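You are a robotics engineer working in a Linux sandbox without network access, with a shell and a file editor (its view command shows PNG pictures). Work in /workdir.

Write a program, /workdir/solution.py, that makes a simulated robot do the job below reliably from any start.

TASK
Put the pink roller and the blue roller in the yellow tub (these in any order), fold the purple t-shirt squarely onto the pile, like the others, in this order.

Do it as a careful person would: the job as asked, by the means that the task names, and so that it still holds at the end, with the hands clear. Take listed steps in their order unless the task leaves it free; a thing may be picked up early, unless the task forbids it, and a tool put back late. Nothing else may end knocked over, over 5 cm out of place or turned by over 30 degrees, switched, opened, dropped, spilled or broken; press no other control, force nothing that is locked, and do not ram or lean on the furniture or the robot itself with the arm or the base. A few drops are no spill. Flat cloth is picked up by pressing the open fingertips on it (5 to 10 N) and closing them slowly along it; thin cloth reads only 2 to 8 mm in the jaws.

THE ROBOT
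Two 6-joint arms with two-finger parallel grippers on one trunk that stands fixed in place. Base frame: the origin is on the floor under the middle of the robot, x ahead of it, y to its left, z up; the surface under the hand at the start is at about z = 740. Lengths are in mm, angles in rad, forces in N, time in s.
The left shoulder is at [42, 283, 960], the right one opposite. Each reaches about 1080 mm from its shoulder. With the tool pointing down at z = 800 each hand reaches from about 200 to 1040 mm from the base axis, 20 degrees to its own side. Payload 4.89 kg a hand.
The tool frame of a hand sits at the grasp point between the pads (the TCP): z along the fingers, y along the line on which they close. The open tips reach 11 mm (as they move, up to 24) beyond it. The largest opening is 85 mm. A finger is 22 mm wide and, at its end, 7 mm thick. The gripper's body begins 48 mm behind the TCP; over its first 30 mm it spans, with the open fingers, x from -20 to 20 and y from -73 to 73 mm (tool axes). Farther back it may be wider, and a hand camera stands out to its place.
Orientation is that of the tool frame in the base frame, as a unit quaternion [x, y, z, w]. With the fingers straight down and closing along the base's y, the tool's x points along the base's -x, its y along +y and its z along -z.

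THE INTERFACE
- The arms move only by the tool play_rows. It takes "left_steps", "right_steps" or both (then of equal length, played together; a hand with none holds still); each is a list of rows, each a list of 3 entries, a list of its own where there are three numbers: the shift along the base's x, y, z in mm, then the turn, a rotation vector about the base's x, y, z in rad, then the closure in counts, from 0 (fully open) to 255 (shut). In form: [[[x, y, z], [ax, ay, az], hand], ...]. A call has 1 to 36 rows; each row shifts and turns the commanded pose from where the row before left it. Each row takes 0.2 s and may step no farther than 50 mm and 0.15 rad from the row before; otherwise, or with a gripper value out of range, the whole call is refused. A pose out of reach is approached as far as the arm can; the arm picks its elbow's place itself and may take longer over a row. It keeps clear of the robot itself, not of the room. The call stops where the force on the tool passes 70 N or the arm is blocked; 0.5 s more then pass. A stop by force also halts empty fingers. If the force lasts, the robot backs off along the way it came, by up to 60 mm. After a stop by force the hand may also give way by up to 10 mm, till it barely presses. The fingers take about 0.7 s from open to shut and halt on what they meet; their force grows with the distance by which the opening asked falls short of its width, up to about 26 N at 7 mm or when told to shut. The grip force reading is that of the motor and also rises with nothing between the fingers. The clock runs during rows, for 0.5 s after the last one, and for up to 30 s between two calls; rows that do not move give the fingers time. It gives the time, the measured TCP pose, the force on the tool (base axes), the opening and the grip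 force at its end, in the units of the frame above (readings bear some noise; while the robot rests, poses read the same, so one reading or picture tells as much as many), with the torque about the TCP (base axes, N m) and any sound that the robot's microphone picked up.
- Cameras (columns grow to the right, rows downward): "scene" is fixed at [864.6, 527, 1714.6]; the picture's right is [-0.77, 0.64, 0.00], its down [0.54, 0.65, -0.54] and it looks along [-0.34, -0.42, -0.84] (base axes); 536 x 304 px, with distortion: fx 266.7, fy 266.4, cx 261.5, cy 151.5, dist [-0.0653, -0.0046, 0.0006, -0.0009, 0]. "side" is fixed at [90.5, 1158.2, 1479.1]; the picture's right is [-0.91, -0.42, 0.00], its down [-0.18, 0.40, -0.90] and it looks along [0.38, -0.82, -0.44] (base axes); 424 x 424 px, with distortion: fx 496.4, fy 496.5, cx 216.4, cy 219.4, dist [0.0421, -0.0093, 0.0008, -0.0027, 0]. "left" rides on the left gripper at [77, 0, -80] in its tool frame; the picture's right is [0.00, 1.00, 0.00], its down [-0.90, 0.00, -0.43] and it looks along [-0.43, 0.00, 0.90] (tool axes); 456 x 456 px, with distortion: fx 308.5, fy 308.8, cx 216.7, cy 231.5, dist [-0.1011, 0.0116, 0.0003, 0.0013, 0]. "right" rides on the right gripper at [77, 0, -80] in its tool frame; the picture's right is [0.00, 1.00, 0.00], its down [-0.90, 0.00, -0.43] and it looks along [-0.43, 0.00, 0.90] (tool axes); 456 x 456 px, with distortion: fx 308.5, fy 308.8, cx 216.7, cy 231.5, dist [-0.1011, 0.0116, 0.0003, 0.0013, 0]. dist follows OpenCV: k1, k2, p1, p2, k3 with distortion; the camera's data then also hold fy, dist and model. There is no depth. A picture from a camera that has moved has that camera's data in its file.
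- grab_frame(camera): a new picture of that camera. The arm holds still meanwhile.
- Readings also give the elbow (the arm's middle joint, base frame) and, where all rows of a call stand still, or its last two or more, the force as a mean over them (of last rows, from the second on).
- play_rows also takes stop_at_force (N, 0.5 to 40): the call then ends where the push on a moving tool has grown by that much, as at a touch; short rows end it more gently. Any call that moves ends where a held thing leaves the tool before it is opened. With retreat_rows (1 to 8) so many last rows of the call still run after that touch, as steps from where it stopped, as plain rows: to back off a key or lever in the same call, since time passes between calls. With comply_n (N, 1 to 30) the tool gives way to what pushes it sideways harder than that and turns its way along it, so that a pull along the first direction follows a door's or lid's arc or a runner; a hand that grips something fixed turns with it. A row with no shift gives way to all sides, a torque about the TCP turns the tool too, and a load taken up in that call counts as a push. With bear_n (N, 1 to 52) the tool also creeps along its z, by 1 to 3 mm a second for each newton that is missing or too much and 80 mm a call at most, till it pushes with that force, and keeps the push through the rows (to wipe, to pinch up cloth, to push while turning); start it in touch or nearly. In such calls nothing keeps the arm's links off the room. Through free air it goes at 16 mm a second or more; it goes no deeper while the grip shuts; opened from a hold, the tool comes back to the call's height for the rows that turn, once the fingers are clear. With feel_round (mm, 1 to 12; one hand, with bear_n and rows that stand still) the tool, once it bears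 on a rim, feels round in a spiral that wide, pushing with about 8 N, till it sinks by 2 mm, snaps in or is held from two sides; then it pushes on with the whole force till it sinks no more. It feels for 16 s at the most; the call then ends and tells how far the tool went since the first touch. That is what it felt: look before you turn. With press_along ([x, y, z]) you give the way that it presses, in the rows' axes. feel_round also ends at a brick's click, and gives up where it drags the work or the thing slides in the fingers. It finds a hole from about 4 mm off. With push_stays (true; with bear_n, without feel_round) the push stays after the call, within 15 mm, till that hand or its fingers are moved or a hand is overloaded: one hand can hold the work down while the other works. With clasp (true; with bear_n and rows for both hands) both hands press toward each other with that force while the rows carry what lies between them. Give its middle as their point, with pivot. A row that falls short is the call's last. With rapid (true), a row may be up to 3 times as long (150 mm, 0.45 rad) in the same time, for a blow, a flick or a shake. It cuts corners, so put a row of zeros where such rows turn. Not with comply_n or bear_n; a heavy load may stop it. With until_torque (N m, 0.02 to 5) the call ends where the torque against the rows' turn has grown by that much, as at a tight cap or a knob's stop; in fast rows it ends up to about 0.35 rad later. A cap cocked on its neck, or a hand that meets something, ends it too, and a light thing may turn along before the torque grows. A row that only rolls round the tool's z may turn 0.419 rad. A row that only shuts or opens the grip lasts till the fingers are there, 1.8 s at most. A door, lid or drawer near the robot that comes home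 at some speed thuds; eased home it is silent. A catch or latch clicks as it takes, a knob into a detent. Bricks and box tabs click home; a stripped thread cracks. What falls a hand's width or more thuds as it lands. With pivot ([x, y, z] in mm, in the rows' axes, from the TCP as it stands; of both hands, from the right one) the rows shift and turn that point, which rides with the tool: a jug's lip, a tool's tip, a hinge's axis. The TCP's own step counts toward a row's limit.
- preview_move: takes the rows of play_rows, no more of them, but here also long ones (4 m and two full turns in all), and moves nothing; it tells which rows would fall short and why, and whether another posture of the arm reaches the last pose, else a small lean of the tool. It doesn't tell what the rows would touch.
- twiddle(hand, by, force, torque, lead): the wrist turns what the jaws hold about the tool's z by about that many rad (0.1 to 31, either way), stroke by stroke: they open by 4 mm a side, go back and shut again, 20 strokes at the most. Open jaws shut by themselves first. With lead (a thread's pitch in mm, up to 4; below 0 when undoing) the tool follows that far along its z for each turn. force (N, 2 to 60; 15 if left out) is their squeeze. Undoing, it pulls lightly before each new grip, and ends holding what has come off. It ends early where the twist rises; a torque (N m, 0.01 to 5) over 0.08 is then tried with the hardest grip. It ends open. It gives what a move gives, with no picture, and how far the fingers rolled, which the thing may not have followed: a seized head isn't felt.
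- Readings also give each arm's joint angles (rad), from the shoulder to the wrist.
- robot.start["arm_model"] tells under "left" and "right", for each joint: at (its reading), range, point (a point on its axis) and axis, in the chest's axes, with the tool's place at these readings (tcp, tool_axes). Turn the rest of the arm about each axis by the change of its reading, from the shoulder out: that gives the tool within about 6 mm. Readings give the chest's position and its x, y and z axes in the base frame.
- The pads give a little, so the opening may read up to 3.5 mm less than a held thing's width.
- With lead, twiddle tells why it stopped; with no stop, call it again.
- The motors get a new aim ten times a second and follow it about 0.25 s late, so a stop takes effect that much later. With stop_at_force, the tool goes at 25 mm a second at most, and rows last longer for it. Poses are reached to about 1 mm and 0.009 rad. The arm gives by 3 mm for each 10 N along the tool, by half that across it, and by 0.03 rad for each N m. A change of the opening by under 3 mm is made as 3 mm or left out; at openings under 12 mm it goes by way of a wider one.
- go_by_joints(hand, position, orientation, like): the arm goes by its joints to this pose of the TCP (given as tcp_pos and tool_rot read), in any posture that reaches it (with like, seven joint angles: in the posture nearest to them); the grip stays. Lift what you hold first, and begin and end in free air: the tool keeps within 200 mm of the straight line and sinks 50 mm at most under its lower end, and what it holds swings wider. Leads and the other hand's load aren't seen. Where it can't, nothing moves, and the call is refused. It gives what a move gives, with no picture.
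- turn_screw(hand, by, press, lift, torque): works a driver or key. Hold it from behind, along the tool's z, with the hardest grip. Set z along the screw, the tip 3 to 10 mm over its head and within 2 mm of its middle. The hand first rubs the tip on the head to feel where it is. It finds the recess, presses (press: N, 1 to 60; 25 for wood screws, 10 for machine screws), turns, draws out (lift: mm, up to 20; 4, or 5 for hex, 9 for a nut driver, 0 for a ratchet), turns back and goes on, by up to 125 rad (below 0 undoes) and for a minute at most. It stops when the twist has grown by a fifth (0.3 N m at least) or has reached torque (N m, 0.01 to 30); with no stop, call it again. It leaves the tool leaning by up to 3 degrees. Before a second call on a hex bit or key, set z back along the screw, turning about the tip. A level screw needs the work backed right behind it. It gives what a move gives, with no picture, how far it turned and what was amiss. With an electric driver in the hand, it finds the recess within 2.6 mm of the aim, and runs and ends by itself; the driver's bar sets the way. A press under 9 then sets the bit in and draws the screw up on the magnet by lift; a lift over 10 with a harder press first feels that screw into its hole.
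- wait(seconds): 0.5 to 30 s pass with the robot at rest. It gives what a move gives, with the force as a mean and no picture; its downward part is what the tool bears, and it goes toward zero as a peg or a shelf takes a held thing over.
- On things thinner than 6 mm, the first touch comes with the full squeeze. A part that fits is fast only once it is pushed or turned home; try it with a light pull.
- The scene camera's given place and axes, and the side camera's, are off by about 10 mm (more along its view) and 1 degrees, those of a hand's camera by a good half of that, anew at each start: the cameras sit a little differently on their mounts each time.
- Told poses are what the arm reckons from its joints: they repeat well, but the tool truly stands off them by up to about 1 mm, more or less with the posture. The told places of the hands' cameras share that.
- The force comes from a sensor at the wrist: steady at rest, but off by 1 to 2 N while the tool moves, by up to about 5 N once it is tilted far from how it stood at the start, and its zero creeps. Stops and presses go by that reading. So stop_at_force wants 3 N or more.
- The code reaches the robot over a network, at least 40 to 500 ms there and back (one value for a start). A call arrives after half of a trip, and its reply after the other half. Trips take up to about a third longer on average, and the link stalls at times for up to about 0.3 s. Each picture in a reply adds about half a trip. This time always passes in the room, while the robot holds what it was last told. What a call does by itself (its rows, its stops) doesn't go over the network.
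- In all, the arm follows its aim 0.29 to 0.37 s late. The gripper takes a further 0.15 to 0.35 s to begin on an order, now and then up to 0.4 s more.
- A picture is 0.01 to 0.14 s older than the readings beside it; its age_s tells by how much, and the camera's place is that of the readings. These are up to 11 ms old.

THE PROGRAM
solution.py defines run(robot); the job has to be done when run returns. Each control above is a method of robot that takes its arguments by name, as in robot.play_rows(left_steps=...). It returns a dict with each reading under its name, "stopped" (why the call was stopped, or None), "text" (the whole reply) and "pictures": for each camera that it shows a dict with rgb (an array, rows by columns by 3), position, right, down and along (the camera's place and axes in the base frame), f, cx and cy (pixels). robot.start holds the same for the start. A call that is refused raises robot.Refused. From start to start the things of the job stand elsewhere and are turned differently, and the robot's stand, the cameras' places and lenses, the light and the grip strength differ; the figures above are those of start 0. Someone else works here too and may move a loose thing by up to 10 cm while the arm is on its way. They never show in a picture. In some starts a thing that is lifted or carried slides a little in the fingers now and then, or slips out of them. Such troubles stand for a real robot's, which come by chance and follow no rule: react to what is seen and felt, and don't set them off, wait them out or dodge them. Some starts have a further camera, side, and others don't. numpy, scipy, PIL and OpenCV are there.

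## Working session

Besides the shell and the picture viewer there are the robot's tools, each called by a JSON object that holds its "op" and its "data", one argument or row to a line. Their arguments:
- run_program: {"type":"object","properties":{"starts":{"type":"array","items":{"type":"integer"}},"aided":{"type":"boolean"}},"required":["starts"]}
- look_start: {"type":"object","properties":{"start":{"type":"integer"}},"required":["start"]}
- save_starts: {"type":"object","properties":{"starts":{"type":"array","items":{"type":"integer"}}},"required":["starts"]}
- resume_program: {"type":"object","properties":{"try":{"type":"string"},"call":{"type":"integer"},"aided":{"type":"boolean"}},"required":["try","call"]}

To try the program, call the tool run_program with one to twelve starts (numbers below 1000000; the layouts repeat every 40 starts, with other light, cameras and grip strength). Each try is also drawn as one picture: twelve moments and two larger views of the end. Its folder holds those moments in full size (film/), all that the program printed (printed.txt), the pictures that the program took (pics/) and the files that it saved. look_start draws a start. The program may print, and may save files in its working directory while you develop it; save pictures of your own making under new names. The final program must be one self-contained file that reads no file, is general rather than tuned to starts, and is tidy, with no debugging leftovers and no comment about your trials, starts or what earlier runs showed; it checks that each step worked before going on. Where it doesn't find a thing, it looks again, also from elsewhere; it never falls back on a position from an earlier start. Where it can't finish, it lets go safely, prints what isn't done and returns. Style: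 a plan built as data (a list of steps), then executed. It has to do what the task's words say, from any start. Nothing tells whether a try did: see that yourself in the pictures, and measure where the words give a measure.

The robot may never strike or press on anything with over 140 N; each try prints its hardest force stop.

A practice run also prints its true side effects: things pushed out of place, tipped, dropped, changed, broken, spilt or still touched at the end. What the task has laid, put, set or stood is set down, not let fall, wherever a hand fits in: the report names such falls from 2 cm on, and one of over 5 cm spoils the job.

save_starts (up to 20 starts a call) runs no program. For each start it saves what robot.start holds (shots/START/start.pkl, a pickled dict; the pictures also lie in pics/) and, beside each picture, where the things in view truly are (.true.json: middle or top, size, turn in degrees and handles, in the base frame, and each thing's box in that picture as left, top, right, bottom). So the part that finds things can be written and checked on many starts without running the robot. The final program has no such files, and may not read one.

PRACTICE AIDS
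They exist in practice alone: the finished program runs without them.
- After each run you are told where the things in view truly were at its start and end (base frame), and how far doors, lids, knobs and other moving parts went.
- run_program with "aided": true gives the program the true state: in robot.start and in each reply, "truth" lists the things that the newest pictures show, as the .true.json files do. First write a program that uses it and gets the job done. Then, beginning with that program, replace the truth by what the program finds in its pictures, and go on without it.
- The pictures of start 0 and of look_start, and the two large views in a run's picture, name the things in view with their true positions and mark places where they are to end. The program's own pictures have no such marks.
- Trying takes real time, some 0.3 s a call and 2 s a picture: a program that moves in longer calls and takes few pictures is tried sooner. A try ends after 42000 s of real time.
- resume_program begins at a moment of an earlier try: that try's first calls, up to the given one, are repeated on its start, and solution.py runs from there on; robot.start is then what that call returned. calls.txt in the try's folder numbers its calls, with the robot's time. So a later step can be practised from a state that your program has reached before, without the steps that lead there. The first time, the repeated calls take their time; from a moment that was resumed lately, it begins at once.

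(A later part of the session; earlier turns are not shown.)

```bash
cd /workdir && sed -n 420,860p solution.py
```

```text
def fit_box(picture, blob, levels, half=None):
    """The upright box whose outline in the picture is the blob's, and how far it misses."""
    edge = picture.outline(blob)
    if edge.sum() < 60:
        return None, np.inf
    rims = [(picture.places(edge, height), inset) for height, inset in levels]
    guess = bounding_box(picture.places(blob, levels[0][0]))

    def box_of(x):
        return Box(x[:2], x[2] / 100, x[3:] if half is None else half)

    def misses(x):
        return np.min([outside(box_of(x), rim) + inset for rim, inset in rims], axis=0)

    fits = [optimize.least_squares(misses, np.r_[guess.centre, 100 * yaw, guess.half if half is None else []],
                                   loss="soft_l1", f_scale=2.0, max_nfev=40)
            for yaw in ([guess.yaw] if half is None else [guess.yaw, guess.yaw + QUARTER])]
    best = min(fits, key=lambda fit: fit.cost)
    return box_of(best.x), float(np.mean(abs(best.fun)))


def area(points):
    return cv2.contourArea(cv2.convexHull(points.astype(np.float32)))


def find_blob(pictures, colours, height, least, most, near=None, avoid=None):
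    """The picture and blob that show a thing of these colours and this area best."""
    found = []
    for picture in pictures:
        for blob in picture.blobs(*colours):
            points = picture.places(blob, height)
            if least < area(points) < most and (avoid is None or outside(avoid, points.mean(0)) > 15):
                away = 0 if near is None else np.linalg.norm(points.mean(0) - near)
                found.append((area(points) / most - away / 100, picture, blob))
    return max(found, key=lambda f: f[0])[1:] if found else (None, None)


def table_top(pictures):
    return np.vstack([p.places(blob, 0) for p in pictures for blob in p.blobs(WOOD, YELLOW, PINK, GREEN, least=3000)])


def table_edge(pictures):
    """The x of the table's edge in front of the robot."""
    wood = table_top(pictures)
    strips = [wood[abs(wood[:, 1] - y) < 15, 0] for y in range(-240, 241, 30)]
    return float(np.median([strip.min() for strip in strips if len(strip)]))


def table_end(pictures, x):
    """The y up to which the table is seen to go on to the right."""
    wood = table_top(pictures)
    strips = [wood[abs(wood[:, 0] - x - ahead) < 15, 1] for ahead in range(-270, 91, 30)]
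    return float(np.median([strip.min() for strip in strips if len(strip)]))


class Job:
    """What is known about the table and the things on it."""

    def __init__(self, robot):
        self.rig = Rig(robot)
        self.edge = None            # x of the table's near edge
        self.wall = None            # y of its right end
        self.middle = 0.0           # y of its free part
        self.tub = self.pile = self.basket = None
        self.pile_home = None       # where the pile stood before it was slid
        self.rollers = {}           # colour: where it was last seen
        self.frame = None           # how the shirt lies once it is spread out
        self.length = None
        self.setbacks = 0           # since the last thing that went well

    def rest(self, hand):
        """A pose that is out of the other arm's way."""
        return pose((self.edge / 2 + 330, max(self.middle + 430 * SIDE[hand], self.wall + 200)), 330)

    def look_down(self, hand, xy, height=400):
        """A picture from above; the other hand, if it is empty, goes out of the way."""
        rig = self.rig
        goals = {h: view_of(h, xy, height) if h == hand else self.rest(h) for h in HANDS if h == hand or not rig.holds(h)}
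        rig.go(each(lambda h: raised(h, rig.aim[h], 110), goals), {**goals, "jaws": {hand: 85}})
        return rig.look(hand)

    def search(self, what, colours, height, least, most, near, avoid=None, hand="right"):
        """Find a thing with a hand's camera, looking round if it is not where it was."""
        spots = [near] + [(max(480, self.edge + ahead), y * SIDE[hand]) for y in (400, 100) for ahead in (150, 400)]
        for spot in spots:
            for _ in range(3):
                picture = self.look_down(hand, (spot[0], max(spot[1], self.wall + 215)))
                picture, blob = find_blob([picture], colours, height, least, most, spot, avoid)
                if picture is None:
                    break
                there = picture.places(blob, height).mean(0)
                if np.linalg.norm(there - spot) < 60:
                    return picture, blob
                spot = there
        raise Setback(f"the {what} is not to be seen")

    def find_tub(self):
        picture, blob = self.search("tub", [YELLOW], 45, 6000, 40000, self.tub.centre)
        self.tub = fit_box(picture, blob, TUB_LEVELS)[0] or self.tub
        return picture

    def find_heap(self, near, hand="left"):
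        """Where the crumpled shirt is thickest; the basket is noted if it lies in that."""
        picture, blob = self.search("shirt", [PURPLE], 45, 6000, 250000, near, hand=hand)
        depth = ndimage.distance_transform_edt(blob)
        thick = picture.places(depth > 0.8 * depth.max(), 45)
        heap = thick[np.argmin(np.linalg.norm(thick - thick.mean(0), axis=1))]
        for patch in picture.blobs(PURPLE, PALE, least=3000):
            if (patch & blob).any() and patch.sum() > 1.4 * blob.sum() and outside(self.basket, heap) < 110:
                rim = picture.places(patch, BASKET_RIM)
                self.basket = squared(bounding_box(rim[np.linalg.norm(rim - heap, axis=1) < 230]))
        return heap

    def find_pile(self, loaded=False):
        colours = [PINK, GREEN] + [PURPLE] * loaded
        picture, blob = self.search("pile", colours, 30, 25000, 90000, self.pile.centre)
        self.pile = squared(fit_box(picture, blob, LOADED_LEVELS if loaded else PILE_LEVELS)[0] or self.pile)
        return picture


def survey(job):
    """Look the table over from several sides, calibrate the cameras and find the things."""
    rig = job.rig
    pictures = each(lambda hand: [])

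    def take(make):
        rig.go({**each(make), "jaws": each(lambda hand: 85)})
        for hand in HANDS:
            pictures[hand].append(rig.look(hand))

    take(lambda hand: camera_pose((430, 290 * SIDE[hand] - 40), 510))
    edge = table_edge(pictures["left"] + pictures["right"])
    take(lambda hand: camera_pose((min(edge + 330, 740), 335 * SIDE[hand] - 35), 490, -0.1))
    take(lambda hand: pose((edge + 250, 230 * SIDE[hand]), 316, QUARTER * SIDE[hand]))
    take(lambda hand: pose((edge + 200, 330 * SIDE[hand]), 236))
    take(lambda hand: pose((edge + 250, 330 * SIDE[hand]), 336, -1.2 * SIDE[hand], (-0.15, 0.2 * SIDE[hand])))
    take(lambda hand: view_of(hand, (edge + 90, 200 * SIDE[hand] - 40), 430))
    for hand in HANDS:
        rig.eyes[hand].calibrate(pictures[hand])
    locate(job, pictures)


def locate(job, pictures):
    """Set down where the table's edge, the tub, the pile, the rollers and the basket are."""
    job.edge = table_edge([pictures[hand][-1] for hand in HANDS])

    def roughly(colours, height, least, most, avoid=None):
        picture, blob = find_blob(pictures["right"], colours, height, least, most, avoid=avoid)
        points = np.array([(job.edge + 250, -400.0)]) if picture is None else picture.places(blob, height)
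        return bounding_box(points)

    job.tub = roughly([YELLOW], 45, 4000, 40000)
    job.pile = roughly([PINK, GREEN], 30, 15000, 90000)
    job.wall = table_end(pictures["right"], job.pile.centre[0])
    for _ in range(6):
        known = job.wall
        job.wall = min(known, table_end([job.find_pile()], job.pile.centre[0]))
        if known - job.wall < 25:
            break
    for colour in (PINK, BLUE):
        job.rollers[colour] = roughly([colour], ROLLER_RADIUS, 900, 3200, job.pile).centre
    picture, blob = find_blob(pictures["left"], [PURPLE], 45, 8000, 200000)
    job.basket = bounding_box(np.array([(job.edge + 390, 350.0)]) if picture is None else picture.places(blob, 45))


# ---------------------------------------------------------------- the rollers

def roller_in(picture, colour, near):
    """The roller of this colour as a box, or None."""
    picture, blob = find_blob([picture], [colour], ROLLER_RADIUS, 800, 3400, near)
    if picture is None:
        return None
    points = picture.places(blob, ROLLER_RADIUS)
    box = bounding_box(points)
    return Box(points.mean(0), box.yaw, box.half) if box.half[1] > 9 else None


def in_tub(job, picture, colour):
    """Where this colour shows within the tub's rim, or None."""
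    points = picture.places(picture.mask(colour), ROLLER_RADIUS + 4)
    points = points[outside(job.tub, points) < 0]
    return points.mean(0) if len(points) > 150 else None


def pick_roller(job, colour):
    rig = job.rig
    picture, blob = job.search("roller", [colour], ROLLER_RADIUS, 800, 3400, job.rollers[colour], job.pile)
    roller = roller_in(picture, colour, picture.places(blob, ROLLER_RADIUS).mean(0))
    for _ in range(4):
        if roller is None:
            raise Setback("the roller is no longer there")
        above = pose(roller.centre, 75, nearest_turn(roller.yaw, 0.3))
        rig.go({"right": above, "jaws": {"right": 52}})
        job.rollers[colour] = roller.centre
        roller = roller_in(rig.look("right"), colour, roller.centre)
        if roller and np.linalg.norm(roller.centre - above[:2]) < 15:
            break
    else:
        raise Setback("the roller does not lie still")
    yaw = nearest_turn(roller.yaw, above[3])
    rig.go({"right": pose(roller.centre, 42, yaw)})
    rig.go({"right": pose(roller.centre, 4, yaw)}, stop_at_force=8)
    rig.go({"jaws": {"right": 0}})
    if abs(rig.opening("right") - 2 * ROLLER_RADIUS) > 6:
        raise Setback("the roller is not in the jaws")


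def put_roller(job, colour):
    """Lay a roller in the tub, beside one that may lie there already."""
    rig = job.rig
    picture = job.find_tub()
    if in_tub(job, picture, colour) is not None:
        return
    there = in_tub(job, picture, PINK + BLUE - colour)
    taken = -30 if there is None else (there - job.tub.centre) @ heading(job.tub.yaw)
    pick_roller(job, colour)
    for _ in range(3):
        yaw = nearest_turn(job.tub.yaw + QUARTER)
        rig.go({"right": np.r_[rig.aim["right"][:2], TABLE_Z + 70, rig.aim["right"][3:]]},
               {"right": pose(job.tub.centre + 25 * heading(yaw), 85, yaw)})
        picture = rig.look("right")
        blob = next(iter(picture.blobs(YELLOW, least=1500)), None)
        box, miss = (None, np.inf) if blob is None else fit_box(picture, blob, TUB_LEVELS, job.tub.half)
        if box is None:
            raise Setback("the tub is no longer there")
        if np.linalg.norm(box.centre - job.tub.centre) < 10 or miss > 3:
            break
        job.tub = Box(box.centre, nearest_turn(box.yaw, job.tub.yaw), box.half)
    # The nearer to the tub's wall the roller has to go, the less deep the fingers fit in.
    for crowding in (np.clip(20 - abs(taken), 0, 13), 13):
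        spot = job.tub.centre - np.copysign(job.tub.half[0] - 48 + crowding, taken) * heading(job.tub.yaw)
        rig.go({"right": pose(spot, 70, yaw)}, {"right": pose(spot, 58, yaw)})
        rig.attempt({"right": pose(spot, 9 + crowding, yaw)}, stop_at_force=6)
        if rig.aim["right"][2] < TABLE_Z + 25:
            break
    rig.go({"jaws": {"right": 43}}, {"right": shifted(rig.aim["right"], dz=90)})
    if in_tub(job, job.find_tub(), colour) is None:
        raise Setback("the roller is not in the tub")


# ---------------------------------------------------------------- handling cloth

PINCH_FORCE = 6.5
CELL = 2.0


class Cloth:
    """A map of the table from above that tells where the shirt lies and where it does not."""

    def __init__(self, pictures, low, high, height=4):
        self.low = np.asarray(low, float)
        grid = np.stack(np.meshgrid(*[np.arange(a, b, CELL) for a, b in zip(low, high)], indexing="ij"), -1)
        self.grid = grid
        votes = np.zeros(grid.shape[:2] + (3,), np.float32)
        for picture in pictures:
            purple = picture.mask(PURPLE)
            cloth = ndimage.binary_fill_holes(purple)
            motif = cloth & picture.mask(PALE, PINK, WOOD)
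            bare = ndimage.binary_dilation(picture.mask(WOOD, YELLOW, PINK, GREEN), iterations=2) & ~cloth
            bare |= ndimage.binary_opening(picture.mask(PALE), iterations=5) & ~cloth
            at = picture.pixels(grid, height).astype(np.float32)
            seen = cv2.remap(np.dstack([cloth, bare, motif]).astype(np.float32), at[..., 0], at[..., 1], cv2.INTER_LINEAR)
            away = ((grid - picture.mounted()[0][:2]) ** 2).sum(-1, keepdims=True)
            votes += seen / (1 + away / 250 ** 2) ** 2
        total = votes[..., 0] + votes[..., 1]
        self.known = total > 0.02
        labels, _ = ndimage.label(ndimage.binary_opening(self.known & (votes[..., 0] > votes[..., 1])))
        self.mask = labels == 1 + np.argmax(np.bincount(labels.ravel(), minlength=2)[1:])
        self.motif = self.mask & (votes[..., 2] > 0.4 * total)
        self.points = grid[self.mask]
        self.area = len(self.points) * CELL ** 2
        self.depth = CELL * (ndimage.distance_transform_edt(self.mask) - ndimage.distance_transform_edt(~self.mask))

    def inside(self, xy):
        """How far points lie inside the shirt's outline."""
        at = (np.asarray(xy, float).reshape(-1, 2) - self.low) / CELL
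        return ndimage.map_coordinates(self.depth, at.T, order=1, mode="nearest").reshape(np.shape(xy)[:-1])

    def rim(self):
        """The points of the outline, in their order."""
        cells = max(cv2.findContours(self.mask.astype(np.uint8), cv2.RETR_EXTERNAL, cv2.CHAIN_APPROX_NONE)[0], key=len)
        return self.grid[cells[:, 0, 1], cells[:, 0, 0]]

    def bulk(self, points, radius=55):
        """The share of cloth in the disc round each point; it is small at a pointed corner."""
        counts = spatial.cKDTree(self.points).query_ball_point(points, radius, return_length=True)
        return counts * CELL ** 2 / (np.pi * radius ** 2)

    def inward(self, xy, radius=55):
        """The way from a point on the outline into the cloth."""
        return unit(self.points[np.linalg.norm(self.points - xy, axis=1) < radius].mean(0) - xy)


def cloth_in(job, pictures, height=4):
    cloth = Cloth(pictures, (job.edge - 60, job.middle - 640), (job.edge + 700, job.middle + 560), height)
    if cloth.area < 4000:
        raise Spoilt("the shirt is not to be seen on the table")
    return cloth


def look_at_shirt(job, distances=(130, 390), height=4):
    """Map the shirt with both cameras."""
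    rig, pictures = job.rig, []
    legs = [each(lambda hand: raised(hand, rig.aim[hand], 110))]
    for ahead in distances:
        views = each(lambda hand: view_of(hand, (job.edge + ahead, job.middle + 140 * SIDE[hand]), 460))
        rig.go(*legs, {**views, "jaws": each(lambda hand: 85)})
        pictures += [rig.look(hand) for hand in HANDS]
        legs = []
    return cloth_in(job, pictures, height)


def fingers_clear(job, p):
    """Whether the open fingers stay off the basket and the tub, unless they reach into one."""
    knuckles = p[:2] + np.outer([-62, 62], heading(p[3] + QUARTER))
    return all(outside(box, p[:2]) < 15 or outside(box, knuckles).min() > 14 for box in (job.basket, job.tub))


def pinch_pose(job, hand, xy, closing, near=None):
    """A pose on the table that closes along this direction, or as nearly as reach and room allow.

    It leans only across the line of closing, so that both fingertips touch.
    """
    near = -0.5 * SIDE[hand] if near is None else near
    for centre in (near, -2.4 * SIDE[hand]):
        for turn in sorted(np.arange(-1.5, 1.6, 0.15), key=abs):
            yaw = nearest_turn(angle_of(closing) - QUARTER + turn, centre)
            camera_under = heading(yaw) @ (xy - shoulder(hand)) > 0
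            p = leaned(hand, pose(xy, 0, yaw), heading(yaw) * (1 if camera_under else -1), 0.5 if camera_under else 0.85)
            if in_reach(hand, p) and roll_of(hand, p) < 2.85 and fingers_clear(job, p):
                return p
    return None


def pinch(job, spots, opening=40, other_rests=True):
    """Press the open fingertips on the cloth and close them along it."""
    rig = job.rig
    if any(spot is None for spot in spots.values()):
        raise Spoilt("the cloth is out of reach")
    floor = max(PILE_HEIGHT if outside(job.pile, spot[:2]) < 5 else 0 for spot in spots.values())

    def tips_at(height):
        return each(lambda h: with_tips(shifted(spots[h], dz=floor + height), opening), spots)

    aside = each(job.rest, [h for h in HANDS if h not in spots and other_rests])
    rig.go({**aside, **each(lambda h: raised(h, spots[h], floor + 110), spots), "jaws": each(lambda h: opening, spots)},
           tips_at(24))
    zero = each(lambda h: rig.force(h)[2], spots)
    rig.attempt(tips_at(3), stop_at_force=12)
    for _ in range(7):
        push = each(lambda h: rig.force(h)[2] - zero[h], spots)
        deeper = each(lambda h: shifted(rig.aim[h], dz=-np.clip(0.3 * (PINCH_FORCE - push[h]), -4, 3)
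                                        - (1.0 if push[h] < 1.5 else 0.0)), spots)
        if all(2 < force < 14 for force in push.values()):
            break
        rig.go(deeper)
    else:
        raise Setback("the fingers do not bear on the cloth")
    rise = 0.6 * tip_shortfall(opening)
    rig.go(deeper, {**each(lambda h: shifted(deeper[h], dz=rise), spots), "jaws": each(lambda h: 0, spots)})
    check_hold(rig, spots)


def pinch_pair(job, points, closings, opening=40):
    """Pinch with both hands, their cameras turned away from each other."""
    rig = job.rig
    between = unit(points["left"] - points["right"])
    turn = angle_of(turned(between, -QUARTER))
    spots = each(lambda h: pinch_pose(job, h, points[h], closings[h], turn - QUARTER * SIDE[h]))
    if between[1] < 0.7 and all(spot is not None for spot in spots.values()):
        # One hand is to stand behind the other, so each comes in from its own side.
        sides = each(lambda h: spots[h][1] + 150 * SIDE[h])
        rig.go(*[each(lambda h: raised(h, shifted(at[h], dy=sides[h] - at[h][1]), 130)) for at in (rig.aim, spots)])
    pinch(job, spots, opening)


def check_hold(rig, hands):
    for hand in hands:
        if not rig.holds(hand):
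            raise Setback(f"the {hand} hand has no cloth")


def let_go(job):
    """Set down whatever the hands hold, open them and take them up."""
    rig = job.rig
    holders = [hand for hand in HANDS if rig.holds(hand)]
    for hand in holders:
        now = rig.aim[hand]
        if now[2] > TABLE_Z + 130 and rig.opening(hand) < 25:
            over = np.array([job.edge + 200, job.middle + 110 * SIDE[hand] * (len(holders) - 1)])
            rig.attempt({hand: leaned(hand, pose(over + [60, 0], now[2] - TABLE_Z, now[3])),
                         **each(job.rest, [h for h in HANDS if h not in holders])})
            rig.attempt({hand: leaned(hand, pose(over, 110, now[3]))})
        if rig.aim[hand][2] > TABLE_Z + 25:
            low = 4 if rig.opening(hand) > 25 else 25
            rig.attempt({hand: np.r_[rig.aim[hand][:2], TABLE_Z + low, rig.aim[hand][3:]]}, stop_at_force=5)
    rig.attempt({"jaws": each(lambda hand: max(rig.jaws[hand], 45))})
    rig.attempt(each(lambda hand: raised(hand, rig.aim[hand], 130)))


# ---------------------------------------------------------------- spreading the shirt out

Frame = namedtuple("Frame", "origin down")      # the collar's middle and the way to the hem
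# Half of the shirt's top edge as (across, down) from the collar's middle, and its play.
NECK = np.array([(0, 15), (20, 13), (38, 8), (50, 3), (57, 1), (63, 7), (70, 14), (85, 19), (105, 26), (125, 32),
                 (170, 46)], float)
NECK_PLAY = np.array([6, 6, 5, 4, 3, 3, 3, 5, 8, 12], float)
CHEST = np.array([(0, 50), (60, 55), (100, 70), (0, 95), (60, 105)], float)
SHIRT_LENGTH, SHIRT_WIDTH, SHIRT_DIAGONAL = 475, 340, 570


def mirrored(points):
    return np.vstack([points, points * [-1, 1]])


def place(frame, uv):
    """The place on the table of a point given across and down the shirt."""
    uv = np.asarray(uv, float)
    return frame.origin + uv[..., :1] * turned(frame.down, QUARTER) + uv[..., 1:] * frame.down


def on_shirt(frame, points):
    return turned(points - frame.origin, -angle_of(frame.down))[..., ::-1]


def patch(half, top, bottom, step):
    """The middles of the squares that tile this part of a frame."""
    across, down = np.meshgrid(np.arange(step / 2 - half, half, step), np.arange(top + step / 2, bottom, step))
    return np.c_[across.ravel(), down.ravel()]


def fit_shirt(cloth):
    """The frame in which the cloth looks most like the open shirt, and the share of its body that is amiss."""
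    step = 10
    uv = patch(300, -55, SHIRT_LENGTH, step)
    body = (abs(uv[:, 0]) < SHIRT_WIDTH / 2) & (uv[:, 1] > np.interp(abs(uv[:, 0]), *NECK.T))
    sleeves = (abs(uv[:, 0]) > 120) & (uv[:, 1] < 240)

    def frame_of(x):
        return Frame(x[:2] - SHIRT_LENGTH / 2 * heading(x[2] / 200), heading(x[2] / 200))
```

```bash
cd /workdir && sed -n 860,1200p solution.py
```

```text
        return Frame(x[:2] - SHIRT_LENGTH / 2 * heading(x[2] / 200), heading(x[2] / 200))

    def flaw(x):
        cover = np.clip(0.5 + cloth.inside(place(frame_of(x), uv)) / step, 0, 1)
        return ((1 - cover[body]).sum() + cloth.area / step ** 2 - cover[body | sleeves].sum()) / body.sum()

    guesses = sorted((np.r_[cloth.points.mean(0), 200 * a] for a in np.arange(-np.pi, np.pi, 0.26)), key=flaw)
    fits = [optimize.minimize(flaw, x, method="Nelder-Mead",
                              options={"initial_simplex": x + 25 * np.eye(4, 3), "xatol": 0.5}) for x in guesses[:4]]
    best = min(fits, key=lambda fit: fit.fun)
    return frame_of(best.x), best.fun


def find_collar(job, cloth):
    """The frame of the stretch of outline that looks most like the collar, or None."""
    rim = cloth.rim()
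    first = np.repeat(rim, 40, axis=0)
    second = rim[(np.arange(len(rim))[:, None] + np.arange(36, 76)).ravel() % len(rim)]
    chord = np.linalg.norm(second - first, axis=1)
    fits = (chord > 98) & (chord < 130) & (first[:, 0] + second[:, 0] > 2 * (job.edge - 8))
    if cloth.area < 75000 or not fits.any():
        return None
    origin, chord = (first + second)[fits] / 2, chord[fits]
    down = turned((second - first)[fits] / chord[:, None], QUARTER)
    frames = Frame(origin[:, None], down[:, None])
    neck = mirrored(NECK[:-1])
    wider = (chord[:, None, None] / 2 - 57) * np.clip(neck[:, :1] / 57, -1, 1) * [1, 0]
    miss = cloth.inside(place(frames, neck + wider)) / np.tile(NECK_PLAY, 2)
    bare = np.maximum(0, 10 - cloth.inside(place(frames, mirrored(CHEST)))) / 10
    cost = np.minimum(miss ** 2, 9).mean(1) + np.minimum(bare, 2).mean(1)
    best = np.argmin(cost)
    return Frame(origin[best], down[best]) if cost[best] < 1.9 else None


def shoulder_points(job, cloth, collar, widest):
    """Points just inside both shoulders, as far apart as they lie in the open, or None.

    They are given for the hands that would lay the shirt on its front if it lay so now.
    """
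    uv = on_shirt(collar, cloth.points)
    for across in range(widest, 80, -15):
        tops = each(lambda h: uv[(abs(uv[:, 0] - SIDE[h] * across) < 3) & (uv[:, 1] < 120), 1])
        if all(len(top) and abs(top.min() - across / 3.8) < 20 for top in tops.values()):
            points = each(lambda h: place(collar, (SIDE[h] * across, tops[h].min() + 10)))
            if all(cloth.inside(point + 20 * collar.down) > 12 and point[0] > max(job.edge + 18, 235)
                   for point in points.values()):
                return points
    return None


def lies_free(job, points):
    return (outside(job.tub, points) > 25) & (outside(job.basket, points) > 20) & (points[:, 0] > job.edge - 10)


def free_edge(job, cloth):
    """The two corners between which the outline looks most like the hem, or None."""
    rim = cloth.rim()[::2]
    bulk = cloth.bulk(rim)
    tips = np.flatnonzero((bulk == ndimage.minimum_filter1d(bulk, 15, mode="wrap")) & (bulk < 0.4) & lies_free(job, rim))
    edges = []
    for ends in map(list, itertools.combinations(tips, 2)):
        length = np.linalg.norm(np.subtract(*rim[ends]))
        if 220 < length < 410 and rim[ends, 0].max() > job.edge + 150:
            bent = abs(cloth.inside(np.linspace(*rim[ends], 20))).mean()
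            edges.append((bent / 5 + 12 * bulk[ends].sum() + abs(length - SHIRT_WIDTH) / 80, ends))
    return rim[min(edges)[1]] if edges and min(edges)[0] < 11 else None


def free_corner(job, cloth, farthest):
    """A point to take the shirt by: its most pointed corner, or the one farthest from the robot."""
    hull = cv2.convexHull(cloth.points.astype(np.float32))[:, 0].astype(float)
    hull = hull[lies_free(job, hull)]
    if not len(hull):
        raise Spoilt("no corner of the shirt lies free")
    return hull[np.argmin(cloth.bulk(hull) - (hull[:, 0] / 450 if farthest else 0))]


def within(job, cloth, corner, inset=20):
    """The point at which to pinch a corner."""
    point = corner + inset * cloth.inward(corner)
    return np.array([max(point[0], job.edge + 24), point[1]])


def pinch_corner(job, hand, cloth, corner, other_rests=True):
    spot = pinch_pose(job, hand, within(job, cloth, corner), cloth.inward(corner), -0.2 * SIDE[hand])
    pinch(job, {hand: spot}, other_rests=other_rests)


def trail(job, hand, length, height):
    """Let the shirt hang from one hand and draw it out, so that its lowest corner lies alone."""
    rig = job.rig
    tail = np.array([job.edge + 220 + 60 * SIDE[hand], job.middle - 180 * SIDE[hand]])
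    tail += max(0.0, np.linalg.norm(tail - shoulder(hand)) - 965) * unit(shoulder(hand) - tail)
    end = tail + unit([-0.3 * SIDE[hand], SIDE[hand]]) * (length + 40 - height)
    now, yaw = rig.aim[hand], -0.3 * SIDE[hand]
    rig.go({hand: leaned(hand, shifted(now, dz=0.45 * length)), OTHER[hand]: job.rest(OTHER[hand])},
           {hand: leaned(hand, pose((now[:2] + tail) / 2, length + 30, yaw))},
           {hand: leaned(hand, pose(tail, length + 15, yaw)), "step": 36},
           {hand: leaned(hand, pose(end, height, yaw)), "step": 40})
    check_hold(rig, [hand])
    return tail, end


def catch_tail(job, hand, tail, head, other_rests):
    """Pinch the corner of the drawn-out shirt that lies farthest from its head."""
    cloth = cloth_in(job, [job.look_down(hand, tail + 20 * unit(tail - head))])
    points = cloth.points[(cloth.points - head) @ unit(tail - head) > (0 if other_rests else 190)]
    if not len(points):
        raise Setback("the shirt has no tail")
    pinch_corner(job, hand, cloth, points[np.argmax(np.linalg.norm(points - head, axis=1))], other_rests)


def near_end(job, span, ahead):
    """Where, this far from the table's edge, hands that hold the shirt taut come down clear of the tub."""
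    return np.array([job.edge + ahead, max(job.middle, corners(job.tub)[:, 1].max() + 50 + span / 2)])


def swing(starts, ends, twist):
    """Legs that take both hands from starts to ends while the line between them turns by twist."""
    middles = [(poses["left"][:2] + poses["right"][:2]) / 2 for poses in (starts, ends)]
    halves = [starts["left"][:2] - middles[0], turned(ends["left"][:2] - middles[1], -twist)]
    legs = []
    for done in np.linspace(0, 1, 2 + int(abs(twist) / 0.8))[1:]:
        middle, half = np.dot([1 - done, done], middles), turned(np.dot([1 - done, done], halves), done * twist)
        blend = each(lambda h: (1 - done) * starts[h] + done * ends[h])
        legs.append(each(lambda h: leaned(h, np.r_[middle + SIDE[h] * half, blend[h][2:]])))
    return legs


def lay(job, span, end, drop=440, turn=0.0, room=500):
    """Hang the shirt taut between both hands and lay it out, ending with the hands' middle at end.

    Its hem then points away from the robot, turned by turn. Gives the points at which the hands let go.
    """
    rig = job.rig
    between = rig.aim["left"][:3] - rig.aim["right"][:3]
    twist = turn - angle_of(turned(between[:2], -QUARTER))
    yaw = each(lambda h: rig.aim[h][3] + twist - 0.4 * turn)
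    back, across = heading(turn), heading(turn + QUARTER)

    def both(distance, width, height, lean=0.0):
        for short in range(0, 300, 10):
            middle = end + (min(distance, room) - short) * back
            poses = each(lambda h: leaned(h, pose(middle + SIDE[h] * across * width / 2, height, yaw[h],
                                                  (lean * back[0], 0))))
            if all(in_reach(h, poses[h]) for h in HANDS):
                break
        return poses

    width = min(np.linalg.norm(between), span) - 15
    lifted = each(lambda h: leaned(h, shifted(rig.aim[h], dz=60)))
    rig.go(lifted, *swing(lifted, both(200 if turn else 280, width, drop + 40, 0.2), twist))
    check_hold(rig, HANDS)
    taut = rig.attempt(each(lambda h: shifted(rig.aim[h], *(SIDE[h] * across * (span + 15 - width) / 2))), stop_at_force=3)
    check_hold(rig, HANDS)
    width = (rig.aim["left"] - rig.aim["right"])[:2] @ across - (5 if taut else 0)
    rig.go(*[{**both((drop + 10) * f, width, 11 + (drop - 3) * f, 0.3 * f), "step": 40} for f in (1, 0.66, 0.33, 0)])
    check_hold(rig, HANDS)
    points = each(lambda h: rig.aim[h][:2])
    rig.go({"jaws": each(lambda h: 40)}, each(lambda h: leaned(h, shifted(rig.aim[h], *(-20 * back), 60))))
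    return points


def swapped(points):
    return each(lambda h: points[OTHER[h]])


def change_hands(job, span):
    """Lay the two held points down one behind the other, and take each with the other hand."""
    end = np.array([max(job.edge + 35 + span / 2, 500), min(job.middle + 90, 80)])
    points = swapped(lay(job, span, end, turn=-QUARTER, room=290))
    pinch_pair(job, each(lambda h: points[h] + [0, 12]), each(lambda h: heading(-QUARTER)))


def lay_by_shoulders(job, points, down, known):
    """Lay the shirt out by these points. If the arms would have to cross, they take them the other way
    round and then change over, provided it is known which side is up. Tells whether they changed over."""
    between = points["left"] - points["right"]
    span = np.linalg.norm(between) + 25
    crossed = between[1] < 0
    pinch_pair(job, swapped(points) if crossed else points, each(lambda h: down))
    if crossed and known:
        change_hands(job, span)
    lay(job, span, near_end(job, span, np.interp(job.edge, [400, 550], [75, 40])))
    return crossed and known


def lay_by_edge(job, cloth, ends):
    ends = dict(zip(HANDS, sorted(ends, key=lambda end: -end[1])))
    pinch_pair(job, each(lambda h: within(job, cloth, ends[h], 16)), each(lambda h: cloth.inward(ends[h])))
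    lay(job, 410, near_end(job, 410, min(45, 490 - job.edge)), 470)


def open_from_corner(job, hand):
    """With one corner in this hand, take the opposite one too and lay the shirt out between them."""
    catch_tail(job, OTHER[hand], *trail(job, hand, SHIRT_DIAGONAL, 160), other_rests=False)
    lay(job, SHIRT_DIAGONAL + 10, near_end(job, SHIRT_DIAGONAL + 10, 50))


def choose_middle(job):
    """The shirt is worked on between the tub and the basket, as near the robot's middle as may be."""
    low = corners(job.tub)[:, 1].max() + 300
    high = corners(job.basket)[:, 1].min() - np.interp(job.edge, [400, 550], [240, 215])
    job.middle = float(np.clip(0, low, high)) if low < high else (low + high) / 2


def grab_heap(job, hand, near):
    """Take a handful of the crumpled shirt."""
    rig = job.rig
    heap = job.find_heap(near, hand)
    spot = pinch_pose(job, hand, heap, np.array([0, 1.0]))
    if spot is not None and outside(job.basket, heap) < -60:
        rig.go({hand: raised(hand, spot, 130), OTHER[hand]: job.rest(OTHER[hand])}, {hand: shifted(spot, dz=BASKET_RIM)})
        rig.go({hand: shifted(spot, dz=22)}, stop_at_force=20)
        rig.go({"jaws": {hand: 0}})
        if rig.holds(hand):
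            return
    pinch(job, {hand: spot}, 60)


def clear_pile(job):
    """Drop the shirt aside and slide the pile home, to make room for folding anew."""
    rig = job.rig
    grab_heap(job, "right", job.pile.centre + [-60, 60])
    aside = np.array([max(job.edge + 120, 420), job.middle + 130])
    rig.go({"right": leaned("right", shifted(rig.aim["right"], dz=330))}, {"right": leaned("right", pose(aside, 330))},
           {"right": leaned("right", pose(aside, 70))})
    let_go(job)
    return_pile(job, loaded=False)


def take_out(job):
    """Bring the crumpled shirt to the free part of the table and open it out a first time."""
    if job.pile_home and np.linalg.norm(job.pile.centre - job.pile_home.centre) > 45:
        clear_pile(job)
    grab_heap(job, "left", job.basket.centre if job.frame is None else (job.edge + 220, job.middle + 60))
    choose_middle(job)
    tail, head = trail(job, "left", 370, 70)
    job.rig.go({"jaws": {"left": 60}})
    catch_tail(job, "left", tail, head, other_rests=True)
    open_from_corner(job, "left")


def in_place(job, frame):
    """Whether the shirt lies where both arms can fold it."""
    return (frame.down[0] > 0.985 and abs(place(frame, (0, SHIRT_LENGTH / 2))[1] - job.middle) < 35
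            and job.edge - 28 < frame.origin[0] < min(job.edge + 60, 560))


def sleeve_flaw(frame, cloth):
    """What is added to the shirt's flaw if a sleeve lies folded under it."""
    uv = on_shirt(frame, cloth.points)
    reach = min((side * uv[uv[:, 1] < 215, 0]).max(initial=0) for side in (1, -1))
    return np.interp(reach, [190, 200], [0.04, 0])


def spread_out(job):
    """Go on until the shirt lies flat on its front, with its collar toward the robot."""
    shoulder_lays = edge_lays = fresh_starts = 0
    for rounds in range(18):
        cloth = look_at_shirt(job)
        if outside(job.basket, cloth.points.mean(0)) < 0:
            raise Spoilt("the shirt lies in the basket")
        frame, flaw = fit_shirt(cloth)
        face_up = cloth.motif.sum() * CELL ** 2 > 500
        if flaw + sleeve_flaw(frame, cloth) < 0.033 + 0.003 * rounds and not face_up and in_place(job, frame):
            job.frame = frame
            job.length = float(np.percentile(on_shirt(frame, cloth.points)[:, 1], 99.3)) + 3
            return
        lies_open = flaw < 0.125
        neck_shows = cloth.inside(place(frame, [(-57, 12), (57, 12)])).min() > -6
        collar = frame if flaw < 0.06 else find_collar(job, cloth) or (frame if lies_open and neck_shows else None)
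        points = collar and shoulder_points(job, cloth, collar, 110 if shoulder_lays % 2 and flaw > 0.06 else 140)
        ends = free_edge(job, cloth) if edge_lays < 2 and job.setbacks < 3 else None
        if points and shoulder_lays < 5 and job.setbacks < 2:
            changed = lay_by_shoulders(job, swapped(points) if face_up else points, collar.down, lies_open or face_up)
            shoulder_lays = 1 if changed else shoulder_lays + 1
        elif ends is not None:
            lay_by_edge(job, cloth, ends)
            shoulder_lays, edge_lays = 0, edge_lays + 1
        else:
            corner = free_corner(job, cloth, (cloth.area > 78000) != (fresh_starts % 3 == 2))
            hand = "left" if corner[1] > (cloth.points[:, 1].min() + cloth.points[:, 1].max()) / 2 else "right"
            pinch_corner(job, hand, cloth, corner)
            open_from_corner(job, hand)
            shoulder_lays, edge_lays, fresh_starts = 0, 0, fresh_starts + 1
        job.setbacks = 0
    raise Setback("the shirt does not come to lie flat")


# ---------------------------------------------------------------- folding

HALF_WIDTH = 93         # of the strip that is left when both sides are folded in
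GRIP = 79               # from its middle to where each hand takes it
FOLDED_SIZE = np.array([234, 199])
PILED_SIZE = np.array([242, 213])       # it loosens a little while it is carried


def release_pose(hand, xy, height, yaw, way, tilt):
    """The pose at the end of a fold: the fingers point back along it, as far as reach allows."""
    for share in (1, 0.5, 0):
        p = leaned(hand, pose(xy, height, yaw, -share * tilt * way), most=0.9)
        if in_reach(hand, p):
            break
    return p


def arc(starts, ends, rise, rows):
    """Legs that carry the hands over in half an ellipse."""
    legs = []
    for done in np.arange(1, rows + 1) / rows:
        along = np.repeat([(1 - np.cos(np.pi * done)) / 2, done], 3)
        legs.append(each(lambda h: leaned(h, shifted(starts[h] + (ends[h] - starts[h]) * along,
                                                     dz=rise * np.sin(np.pi * done))), ends))
    return legs


def stroke_off(rig, hands, way, tilt, sweep):
    """Let go at the end of a fold and stroke the pinched end flat."""
    def on(distance, height):
        return each(lambda h: leaned(h, shifted(rig.aim[h], *(distance * way), height)), hands)

    lift = 12.5 * np.sin(tilt)
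    check_hold(rig, hands)
    rig.go({**on(0, lift), "jaws": each(lambda h: 25, hands)}, on(sweep, lift + 5), on(sweep + 10, 70))


def fold_in(job, side, source, target, height, rise, tilt):
    """Pinch the shirt at a point of its side and carry that over the fold line; both are given outward and down.

    The hand on that side does it, unless only the other one reaches far enough.
    """
    rig = job.rig
    start, end = place(job.frame, np.array([source, target]) * [side, 1])
    way = unit(end - start)
    own = "left" if side > 0 else "right"
    for hand in (own, OTHER[own], own):
        camera_over = -2.4 * SIDE[hand] if np.linalg.norm(end - shoulder(hand)) > 985 else None
        spot = pinch_pose(job, hand, start, way, camera_over)
        last = None if spot is None else release_pose(hand, end, height, spot[3], way, tilt)
        if last is not None and in_reach(hand, leaned(hand, shifted(last, *(30 * way), 10)), 810):
```

```bash
cd /workdir && sed -n 1200,1490p solution.py
```

```text
        if last is not None and in_reach(hand, leaned(hand, shifted(last, *(30 * way), 10)), 810):
            break
    pinch(job, {hand: spot})
    rig.go(*arc(rig.aim, {hand: last}, rise, 8 if rise > 50 else 6))
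    stroke_off(rig, [hand], way, tilt, 30)


def check_lie(job, cloth):
    """The middle of the shirt has to lie as it did when it was spread out."""
    down = on_shirt(job.frame, cloth.points)[:, 1]
    share = (cloth.inside(place(job.frame, patch(HALF_WIDTH - 25, 45, job.length - 25, 5))) > 0).mean()
    if share < 0.96 or down.min() < -30 or down.max() > job.length + 35:
        raise Spoilt("the shirt has been pulled askew")


def side_line(frame, cloth, side):
    """The slope and offset of the straight line along one side of the shirt."""
    uv = on_shirt(frame, cloth.points) * [side, 1]
    levels = np.arange(60, SHIRT_LENGTH - 30, 20)
    return side * np.polyfit(levels, [uv[abs(uv[:, 1] - v) < 10, 0].max(initial=0) for v in levels], 1)


def frame_along(frame, slope, offset):
    return Frame(place(frame, (offset, 0)), turned(frame.down, np.arctan(slope)))


def fold_side(job, side):
    """Fold one side over the back, by the sleeve and then by the hem's corner.

    The second side is folded parallel to the first, at the width of a folded shirt from it.
    """
    for _ in range(5):
        cloth = look_at_shirt(job)
        check_lie(job, cloth)
        slope, offset = side_line(job.frame, cloth, -side)
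        if abs(offset + slope * SHIRT_LENGTH / 2) < HALF_WIDTH + 30:
            job.frame = frame_along(job.frame, slope, offset + side * HALF_WIDTH)
        uv = on_shirt(job.frame, cloth.points[cloth.depth[cloth.mask] > CELL]) * [side, 1] + [CELL, 0]
        upper = uv[uv[:, 1] < 215]
        sleeve, corner = upper[:, 0].max(), uv[np.argmax(uv.sum(1))]
        if sleeve > HALF_WIDTH + 50:
            level = min(upper[upper[:, 0] > sleeve - 24, 1].mean(), 150)
            target = (max(2 * HALF_WIDTH - sleeve + 36, -45), min(level, 132))
            fold_in(job, side, (sleeve - 24, level), target, 18, 75, 0.6)
        elif corner[0] > HALF_WIDTH + 17:
            # The corner goes back down to the hem, so that the side's edge is drawn taut and follows.
            fold_in(job, side, corner - [11, 20], (2 * HALF_WIDTH - SHIRT_WIDTH / 2 + 26, job.length - 14), 11, 32, 0.45)
        else:
            return
    raise Spoilt("the side does not stay folded")


def hem_ahead(job, frame, expected):
    """How far down the frame the hem lies, as the hands see it while they hold the collar end."""
    seen = []
    for hand in HANDS:
        picture = job.rig.look(hand)
        for blob in picture.blobs(PURPLE, least=3000)[:1]:
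            uv = on_shirt(frame, picture.places(picture.outline(blob), 6))
            seen += [v for u, v in uv if abs(u) < HALF_WIDTH - 20 and abs(v - expected) < 45]
    return float(np.median(seen)) if len(seen) > 40 else expected


def fold_in_half(job):
    """Turn the collar end over onto the hem, having drawn the shirt nearer if it lies far off."""
    rig = job.rig
    cloth = look_at_shirt(job)
    check_lie(job, cloth)
    strip = bounding_box(cloth.points)
    if strip.half[1] > HALF_WIDTH + 18 or strip.half[0] < SHIRT_LENGTH / 2 - 20:
        raise Spoilt("the shirt is not folded to a strip")
    frame = frame_along(job.frame, *(side_line(job.frame, cloth, 1) + side_line(job.frame, cloth, -1)) / 2)
    down = frame.down
    uv = on_shirt(frame, cloth.points)
    hem = float(np.percentile(uv[abs(uv[:, 0]) < HALF_WIDTH - 20, 1], 99.5))

    def both(v, height, lean=0.0):
        return each(lambda h: release_pose(h, place(frame, (GRIP * SIDE[h], v)), height, rig.aim[h][3], down, lean))

    pinch_pair(job, each(lambda h: place(frame, (GRIP * SIDE[h], 40))), each(lambda h: down), 50)
    draw = place(frame, (0, hem))[0] - max(job.edge + 238, 740)
    if draw > 60:
        hem -= draw
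        rig.go({**both(20, 45), "step": 30}, {**both(hem - 383, 130), "step": 30},
               {**both(hem - 270, 135), "step": 35}, both(hem - 150, 112, 0.1))
    else:
        rig.go(*arc(rig.aim, both(hem - 34, 20, 0.2), 110, 12)[:7], both(hem - 150, 112, 0.1))
    check_hold(rig, HANDS)
    hem = hem_ahead(job, frame, hem)
    rig.go(*[both(hem - back, height, 0.2) for back, height in ((105, 92), (72, 68), (47, 44), (34, 20))])
    stroke_off(rig, HANDS, down, 0.2, 45)
    folded_box(look_at_shirt(job, height=12), FOLDED_SIZE)


def folded_box(cloth, size, play=21):
    """The box of the folded shirt, if it is square and of this size."""
    box = squared(bounding_box(cloth.points))
    fill = cloth.area / (4 * box.half.prod())
    if abs(2 * box.half - size).max() > play or fill < 0.85:
        raise Spoilt("the shirt is not folded squarely")
    return box


# ---------------------------------------------------------------- the pile

SIDE_SLANT = 0.065      # a folded shirt's sides are not quite parallel


def laying_poses(pile):
    """The hands' poses above the pile, where the shirt's end touches it, and where it lies."""
    def both(ahead, height):
        return each(lambda h: leaned(h, pose(pile.centre + turned((ahead, GRIP * SIDE[h]), pile.yaw), PILE_HEIGHT + height,
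                                             pile.yaw - QUARTER * SIDE[h], 0.6 * heading(pile.yaw)), most=0.6))

    half = PILED_SIZE[0] / 2
    return both(half - 7, 2 * half + 13), both(half - 7, 2 * half - 27), both(12, half - 5), both(29 - half, 16)


def push_pose(hand, xy, height, yaw, lean):
    """A pose for pushing the pile's side at xy with both open fingertips side by side."""
    xy = (np.clip(885, xy[0] - 20, xy[0] + 4), xy[1])
    outward, most = (np.array([1.0, 0]), 0.15) if hand == "right" else (np.array([0, -1.0]), 0.5)
    return with_tips(leaned(hand, pose(xy, height, yaw, (0, lean)), outward, most), 85)


def fetch_pile(job):
    """Slide the pile toward the middle until both hands can lay the shirt on it."""
    rig = job.rig

    def reached(slide):
        pile = job.pile._replace(centre=job.pile.centre + [0, slide])
        return pile.centre[1] > shoulder("right")[1] + 10 and all(
            in_reach(hand, p[hand], 806) and off_wall(p["right"], job.wall)
            for p in laying_poses(pile) for hand in HANDS)

    def behind(slide, height):
        for tilt in np.arange(0, 0.66, 0.05):
            xy = job.pile.centre + [0, slide - job.pile.half[1] - 15 - 36 * tilt]
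            p = push_pose("right", xy, height, QUARTER - SIDE_SLANT, -tilt)
            if off_wall(p, job.wall):
                break
        return {"right": p}

    for _ in range(3):
        job.find_pile()
        job.pile_home = job.pile_home or job.pile
        slide = next((s for s in range(0, 700, 10) if reached(s)), None)
        if slide == 0:
            return
        if slide is None:
            raise Setback("the pile cannot be reached with both hands")
        slide += 15
        rig.go(behind(70, 160), behind(-10, 50))
        rig.go(behind(-10, 3), stop_at_force=10)
        rig.go(*[{**behind(s, 3), "step": 27} for s in np.linspace(0, slide, 2 + slide // 50)], behind(slide - 15, 60))
        job.pile = job.pile._replace(centre=job.pile.centre + [0, slide])
    raise Setback("the pile does not come within reach")


def return_pile(job, loaded=True):
    """Slide the pile back to where it stood; the left hand begins if the right cannot get behind it."""
    rig, home = job.rig, job.pile_home

    def behind(hand, centre, height):
        xy = centre + [0, home.half[1] + 12]
        poses = [push_pose(hand, xy, height, QUARTER * SIDE[hand] + SIDE_SLANT, lean) for lean in (-0.2, -0.1)]
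        return poses[0] if in_reach(hand, poses[0]) or hand == "left" else poses[1]

    for _ in range(5):
        job.find_pile(loaded)
        centre = job.pile.centre
        if centre[1] - home.centre[1] < 20:
            break
        start = centre + [0, 28]
        hand = "right" if in_reach("right", behind("right", start, 50), 804) else "left"
        goal = home.centre if hand == "right" else centre - [0, 88]
        rig.go({hand: leaned(hand, behind(hand, start, 130)), OTHER[hand]: job.rest(OTHER[hand]), "jaws": {hand: 85}},
               {hand: behind(hand, start, 50)})
        rig.go({hand: behind(hand, start, 3)}, stop_at_force=10)
        rig.attempt(*[{hand: behind(hand, spot, 3), "step": 25} for spot in np.linspace(centre, goal, 5)])
        rig.go(*[{hand: leaned(hand, shifted(rig.aim[hand], dy=back, dz=up))} for back, up in ((15, 0), (25, 90))])
        job.pile = job.pile._replace(centre=goal)
    if np.linalg.norm(job.pile.centre - home.centre) > 40:
        raise Setback("the pile is not back in its place")


def on_pile(job):
    """The map of the folded shirt if it lies on the pile, else None."""
    picture = job.look_down("right", job.pile.centre + [0, 20])
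    points = picture.places(picture.mask(PURPLE), PILE_HEIGHT + 12)
    if (outside(job.pile, points) < 0).sum() < 3000:
        return None
    if picture.blobs(PINK, GREEN, least=6000):
        raise Spoilt("the shirt does not cover the pile")
    return cloth_in(job, [picture], PILE_HEIGHT + 12)


def lay_on_pile(job):
    """Lift the folded shirt by its fold and lay it on the pile, again if it is off the pile's edges."""
    rig = job.rig
    pile = job.pile._replace(centre=job.pile.centre + [3, 2])
    correction = np.zeros(2)
    cloth = on_pile(job) or look_at_shirt(job, height=12)
    for _ in range(3):
        box = folded_box(cloth, (FOLDED_SIZE + PILED_SIZE) / 2, 30)
        frame = Frame(box.centre, heading(box.yaw))
        uv = on_shirt(frame, cloth.points)
        points = each(lambda h: place(frame, (GRIP * SIDE[h], uv[abs(uv[:, 0] - GRIP * SIDE[h]) < 10, 1].min() + 15)))
        pinch_pair(job, points, each(lambda h: frame.down), 50)
        above, touch, midway, down = laying_poses(pile._replace(centre=pile.centre + correction))
        lifts = [each(lambda h: leaned(h, rig.aim[h] + [ahead, 0, up, 0, lean, 0]))
                 for ahead, up, lean in ((20, 55, 0), (80, 170, 0.15), (110, above[HANDS[0]][2] - rig.aim["left"][2], 0.3))]
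        rig.go(*lifts, {**above, "step": 30}, {**above, "rows": 2})
        check_hold(rig, HANDS)
        rig.go({**touch, "step": 20}, {**midway, "step": 28}, {**down, "step": 28})
        check_hold(rig, HANDS)
        rig.go({**each(lambda h: shifted(down[h], dz=8)), "jaws": each(lambda h: 30)},
               each(lambda h: shifted(down[h], dx=-40, dz=18)), each(lambda h: leaned(h, shifted(down[h], dx=-50, dz=100))))
        cloth = on_pile(job)
        if cloth is None:
            raise Spoilt("the shirt is not on the pile")
        box = folded_box(cloth, PILED_SIZE)
        off = np.abs(turned(corners(box) - corners(pile._replace(half=box.half)), -pile.yaw)).max()
        if off < 18:
            return
        correction -= np.clip(0.6 * (box.centre - pile.centre), -12, 12)
    if off > 22:
        raise Setback("the shirt does not lie squarely on the pile")


def check_all(job):
    """See that the rollers are still in the tub, and take the hands clear."""
    for colour in (PINK, BLUE):
        put_roller(job, colour)
    job.rig.go(each(job.rest))


# ---------------------------------------------------------------- the plan

Step = namedtuple("Step", "name action arguments if_spoilt")
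TAKE_OUT, SPREAD_OUT = "take the t-shirt out", "spread the t-shirt out"
PLAN = [
    Step("look the table over", survey, (), None),
    Step("put the pink roller in the tub", put_roller, (PINK,), None),
    Step("put the blue roller in the tub", put_roller, (BLUE,), None),
    Step(TAKE_OUT, take_out, (), TAKE_OUT),
    Step(SPREAD_OUT, spread_out, (), TAKE_OUT),
    Step("fold its right side in", fold_side, (-1,), SPREAD_OUT),
    Step("fold its left side in", fold_side, (1,), SPREAD_OUT),
    Step("fold it in half", fold_in_half, (), SPREAD_OUT),
    Step("slide the pile within reach of both hands", fetch_pile, (), None),
    Step("lay the t-shirt on the pile", lay_on_pile, (), TAKE_OUT),
    Step("slide the pile back", return_pile, (), None),
    Step("check the rollers and take the hands clear", check_all, (), None),
]
TRIES_A_STEP = 4
TIME_LIMIT = 1500       # s of the robot's time


def execute(job, plan):
    """Work through the plan; gives the steps that are left undone."""
    at = 0
    while at < len(plan) and job.rig.reading["t"] < TIME_LIMIT:
        step = plan[at]
        try:
            step.action(job, *step.arguments)
            at, job.setbacks = at + 1, 0
        except (Setback, job.rig.robot.Refused, ValueError) as trouble:     # ValueError: nothing to measure in a picture
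            print(f"{step.name}: {trouble}")
            let_go(job)
            job.setbacks += 1
            if isinstance(trouble, Spoilt) or job.setbacks == TRIES_A_STEP:
                if step.if_spoilt is None:
                    break
                at, job.setbacks = [s.name for s in plan].index(step.if_spoilt), 0
    return plan[at:]


def run(robot):
    job = Job(robot)
    undone = execute(job, PLAN)
    if undone:
        let_go(job)
        print("Not done: " + "; ".join(step.name for step in undone))
```

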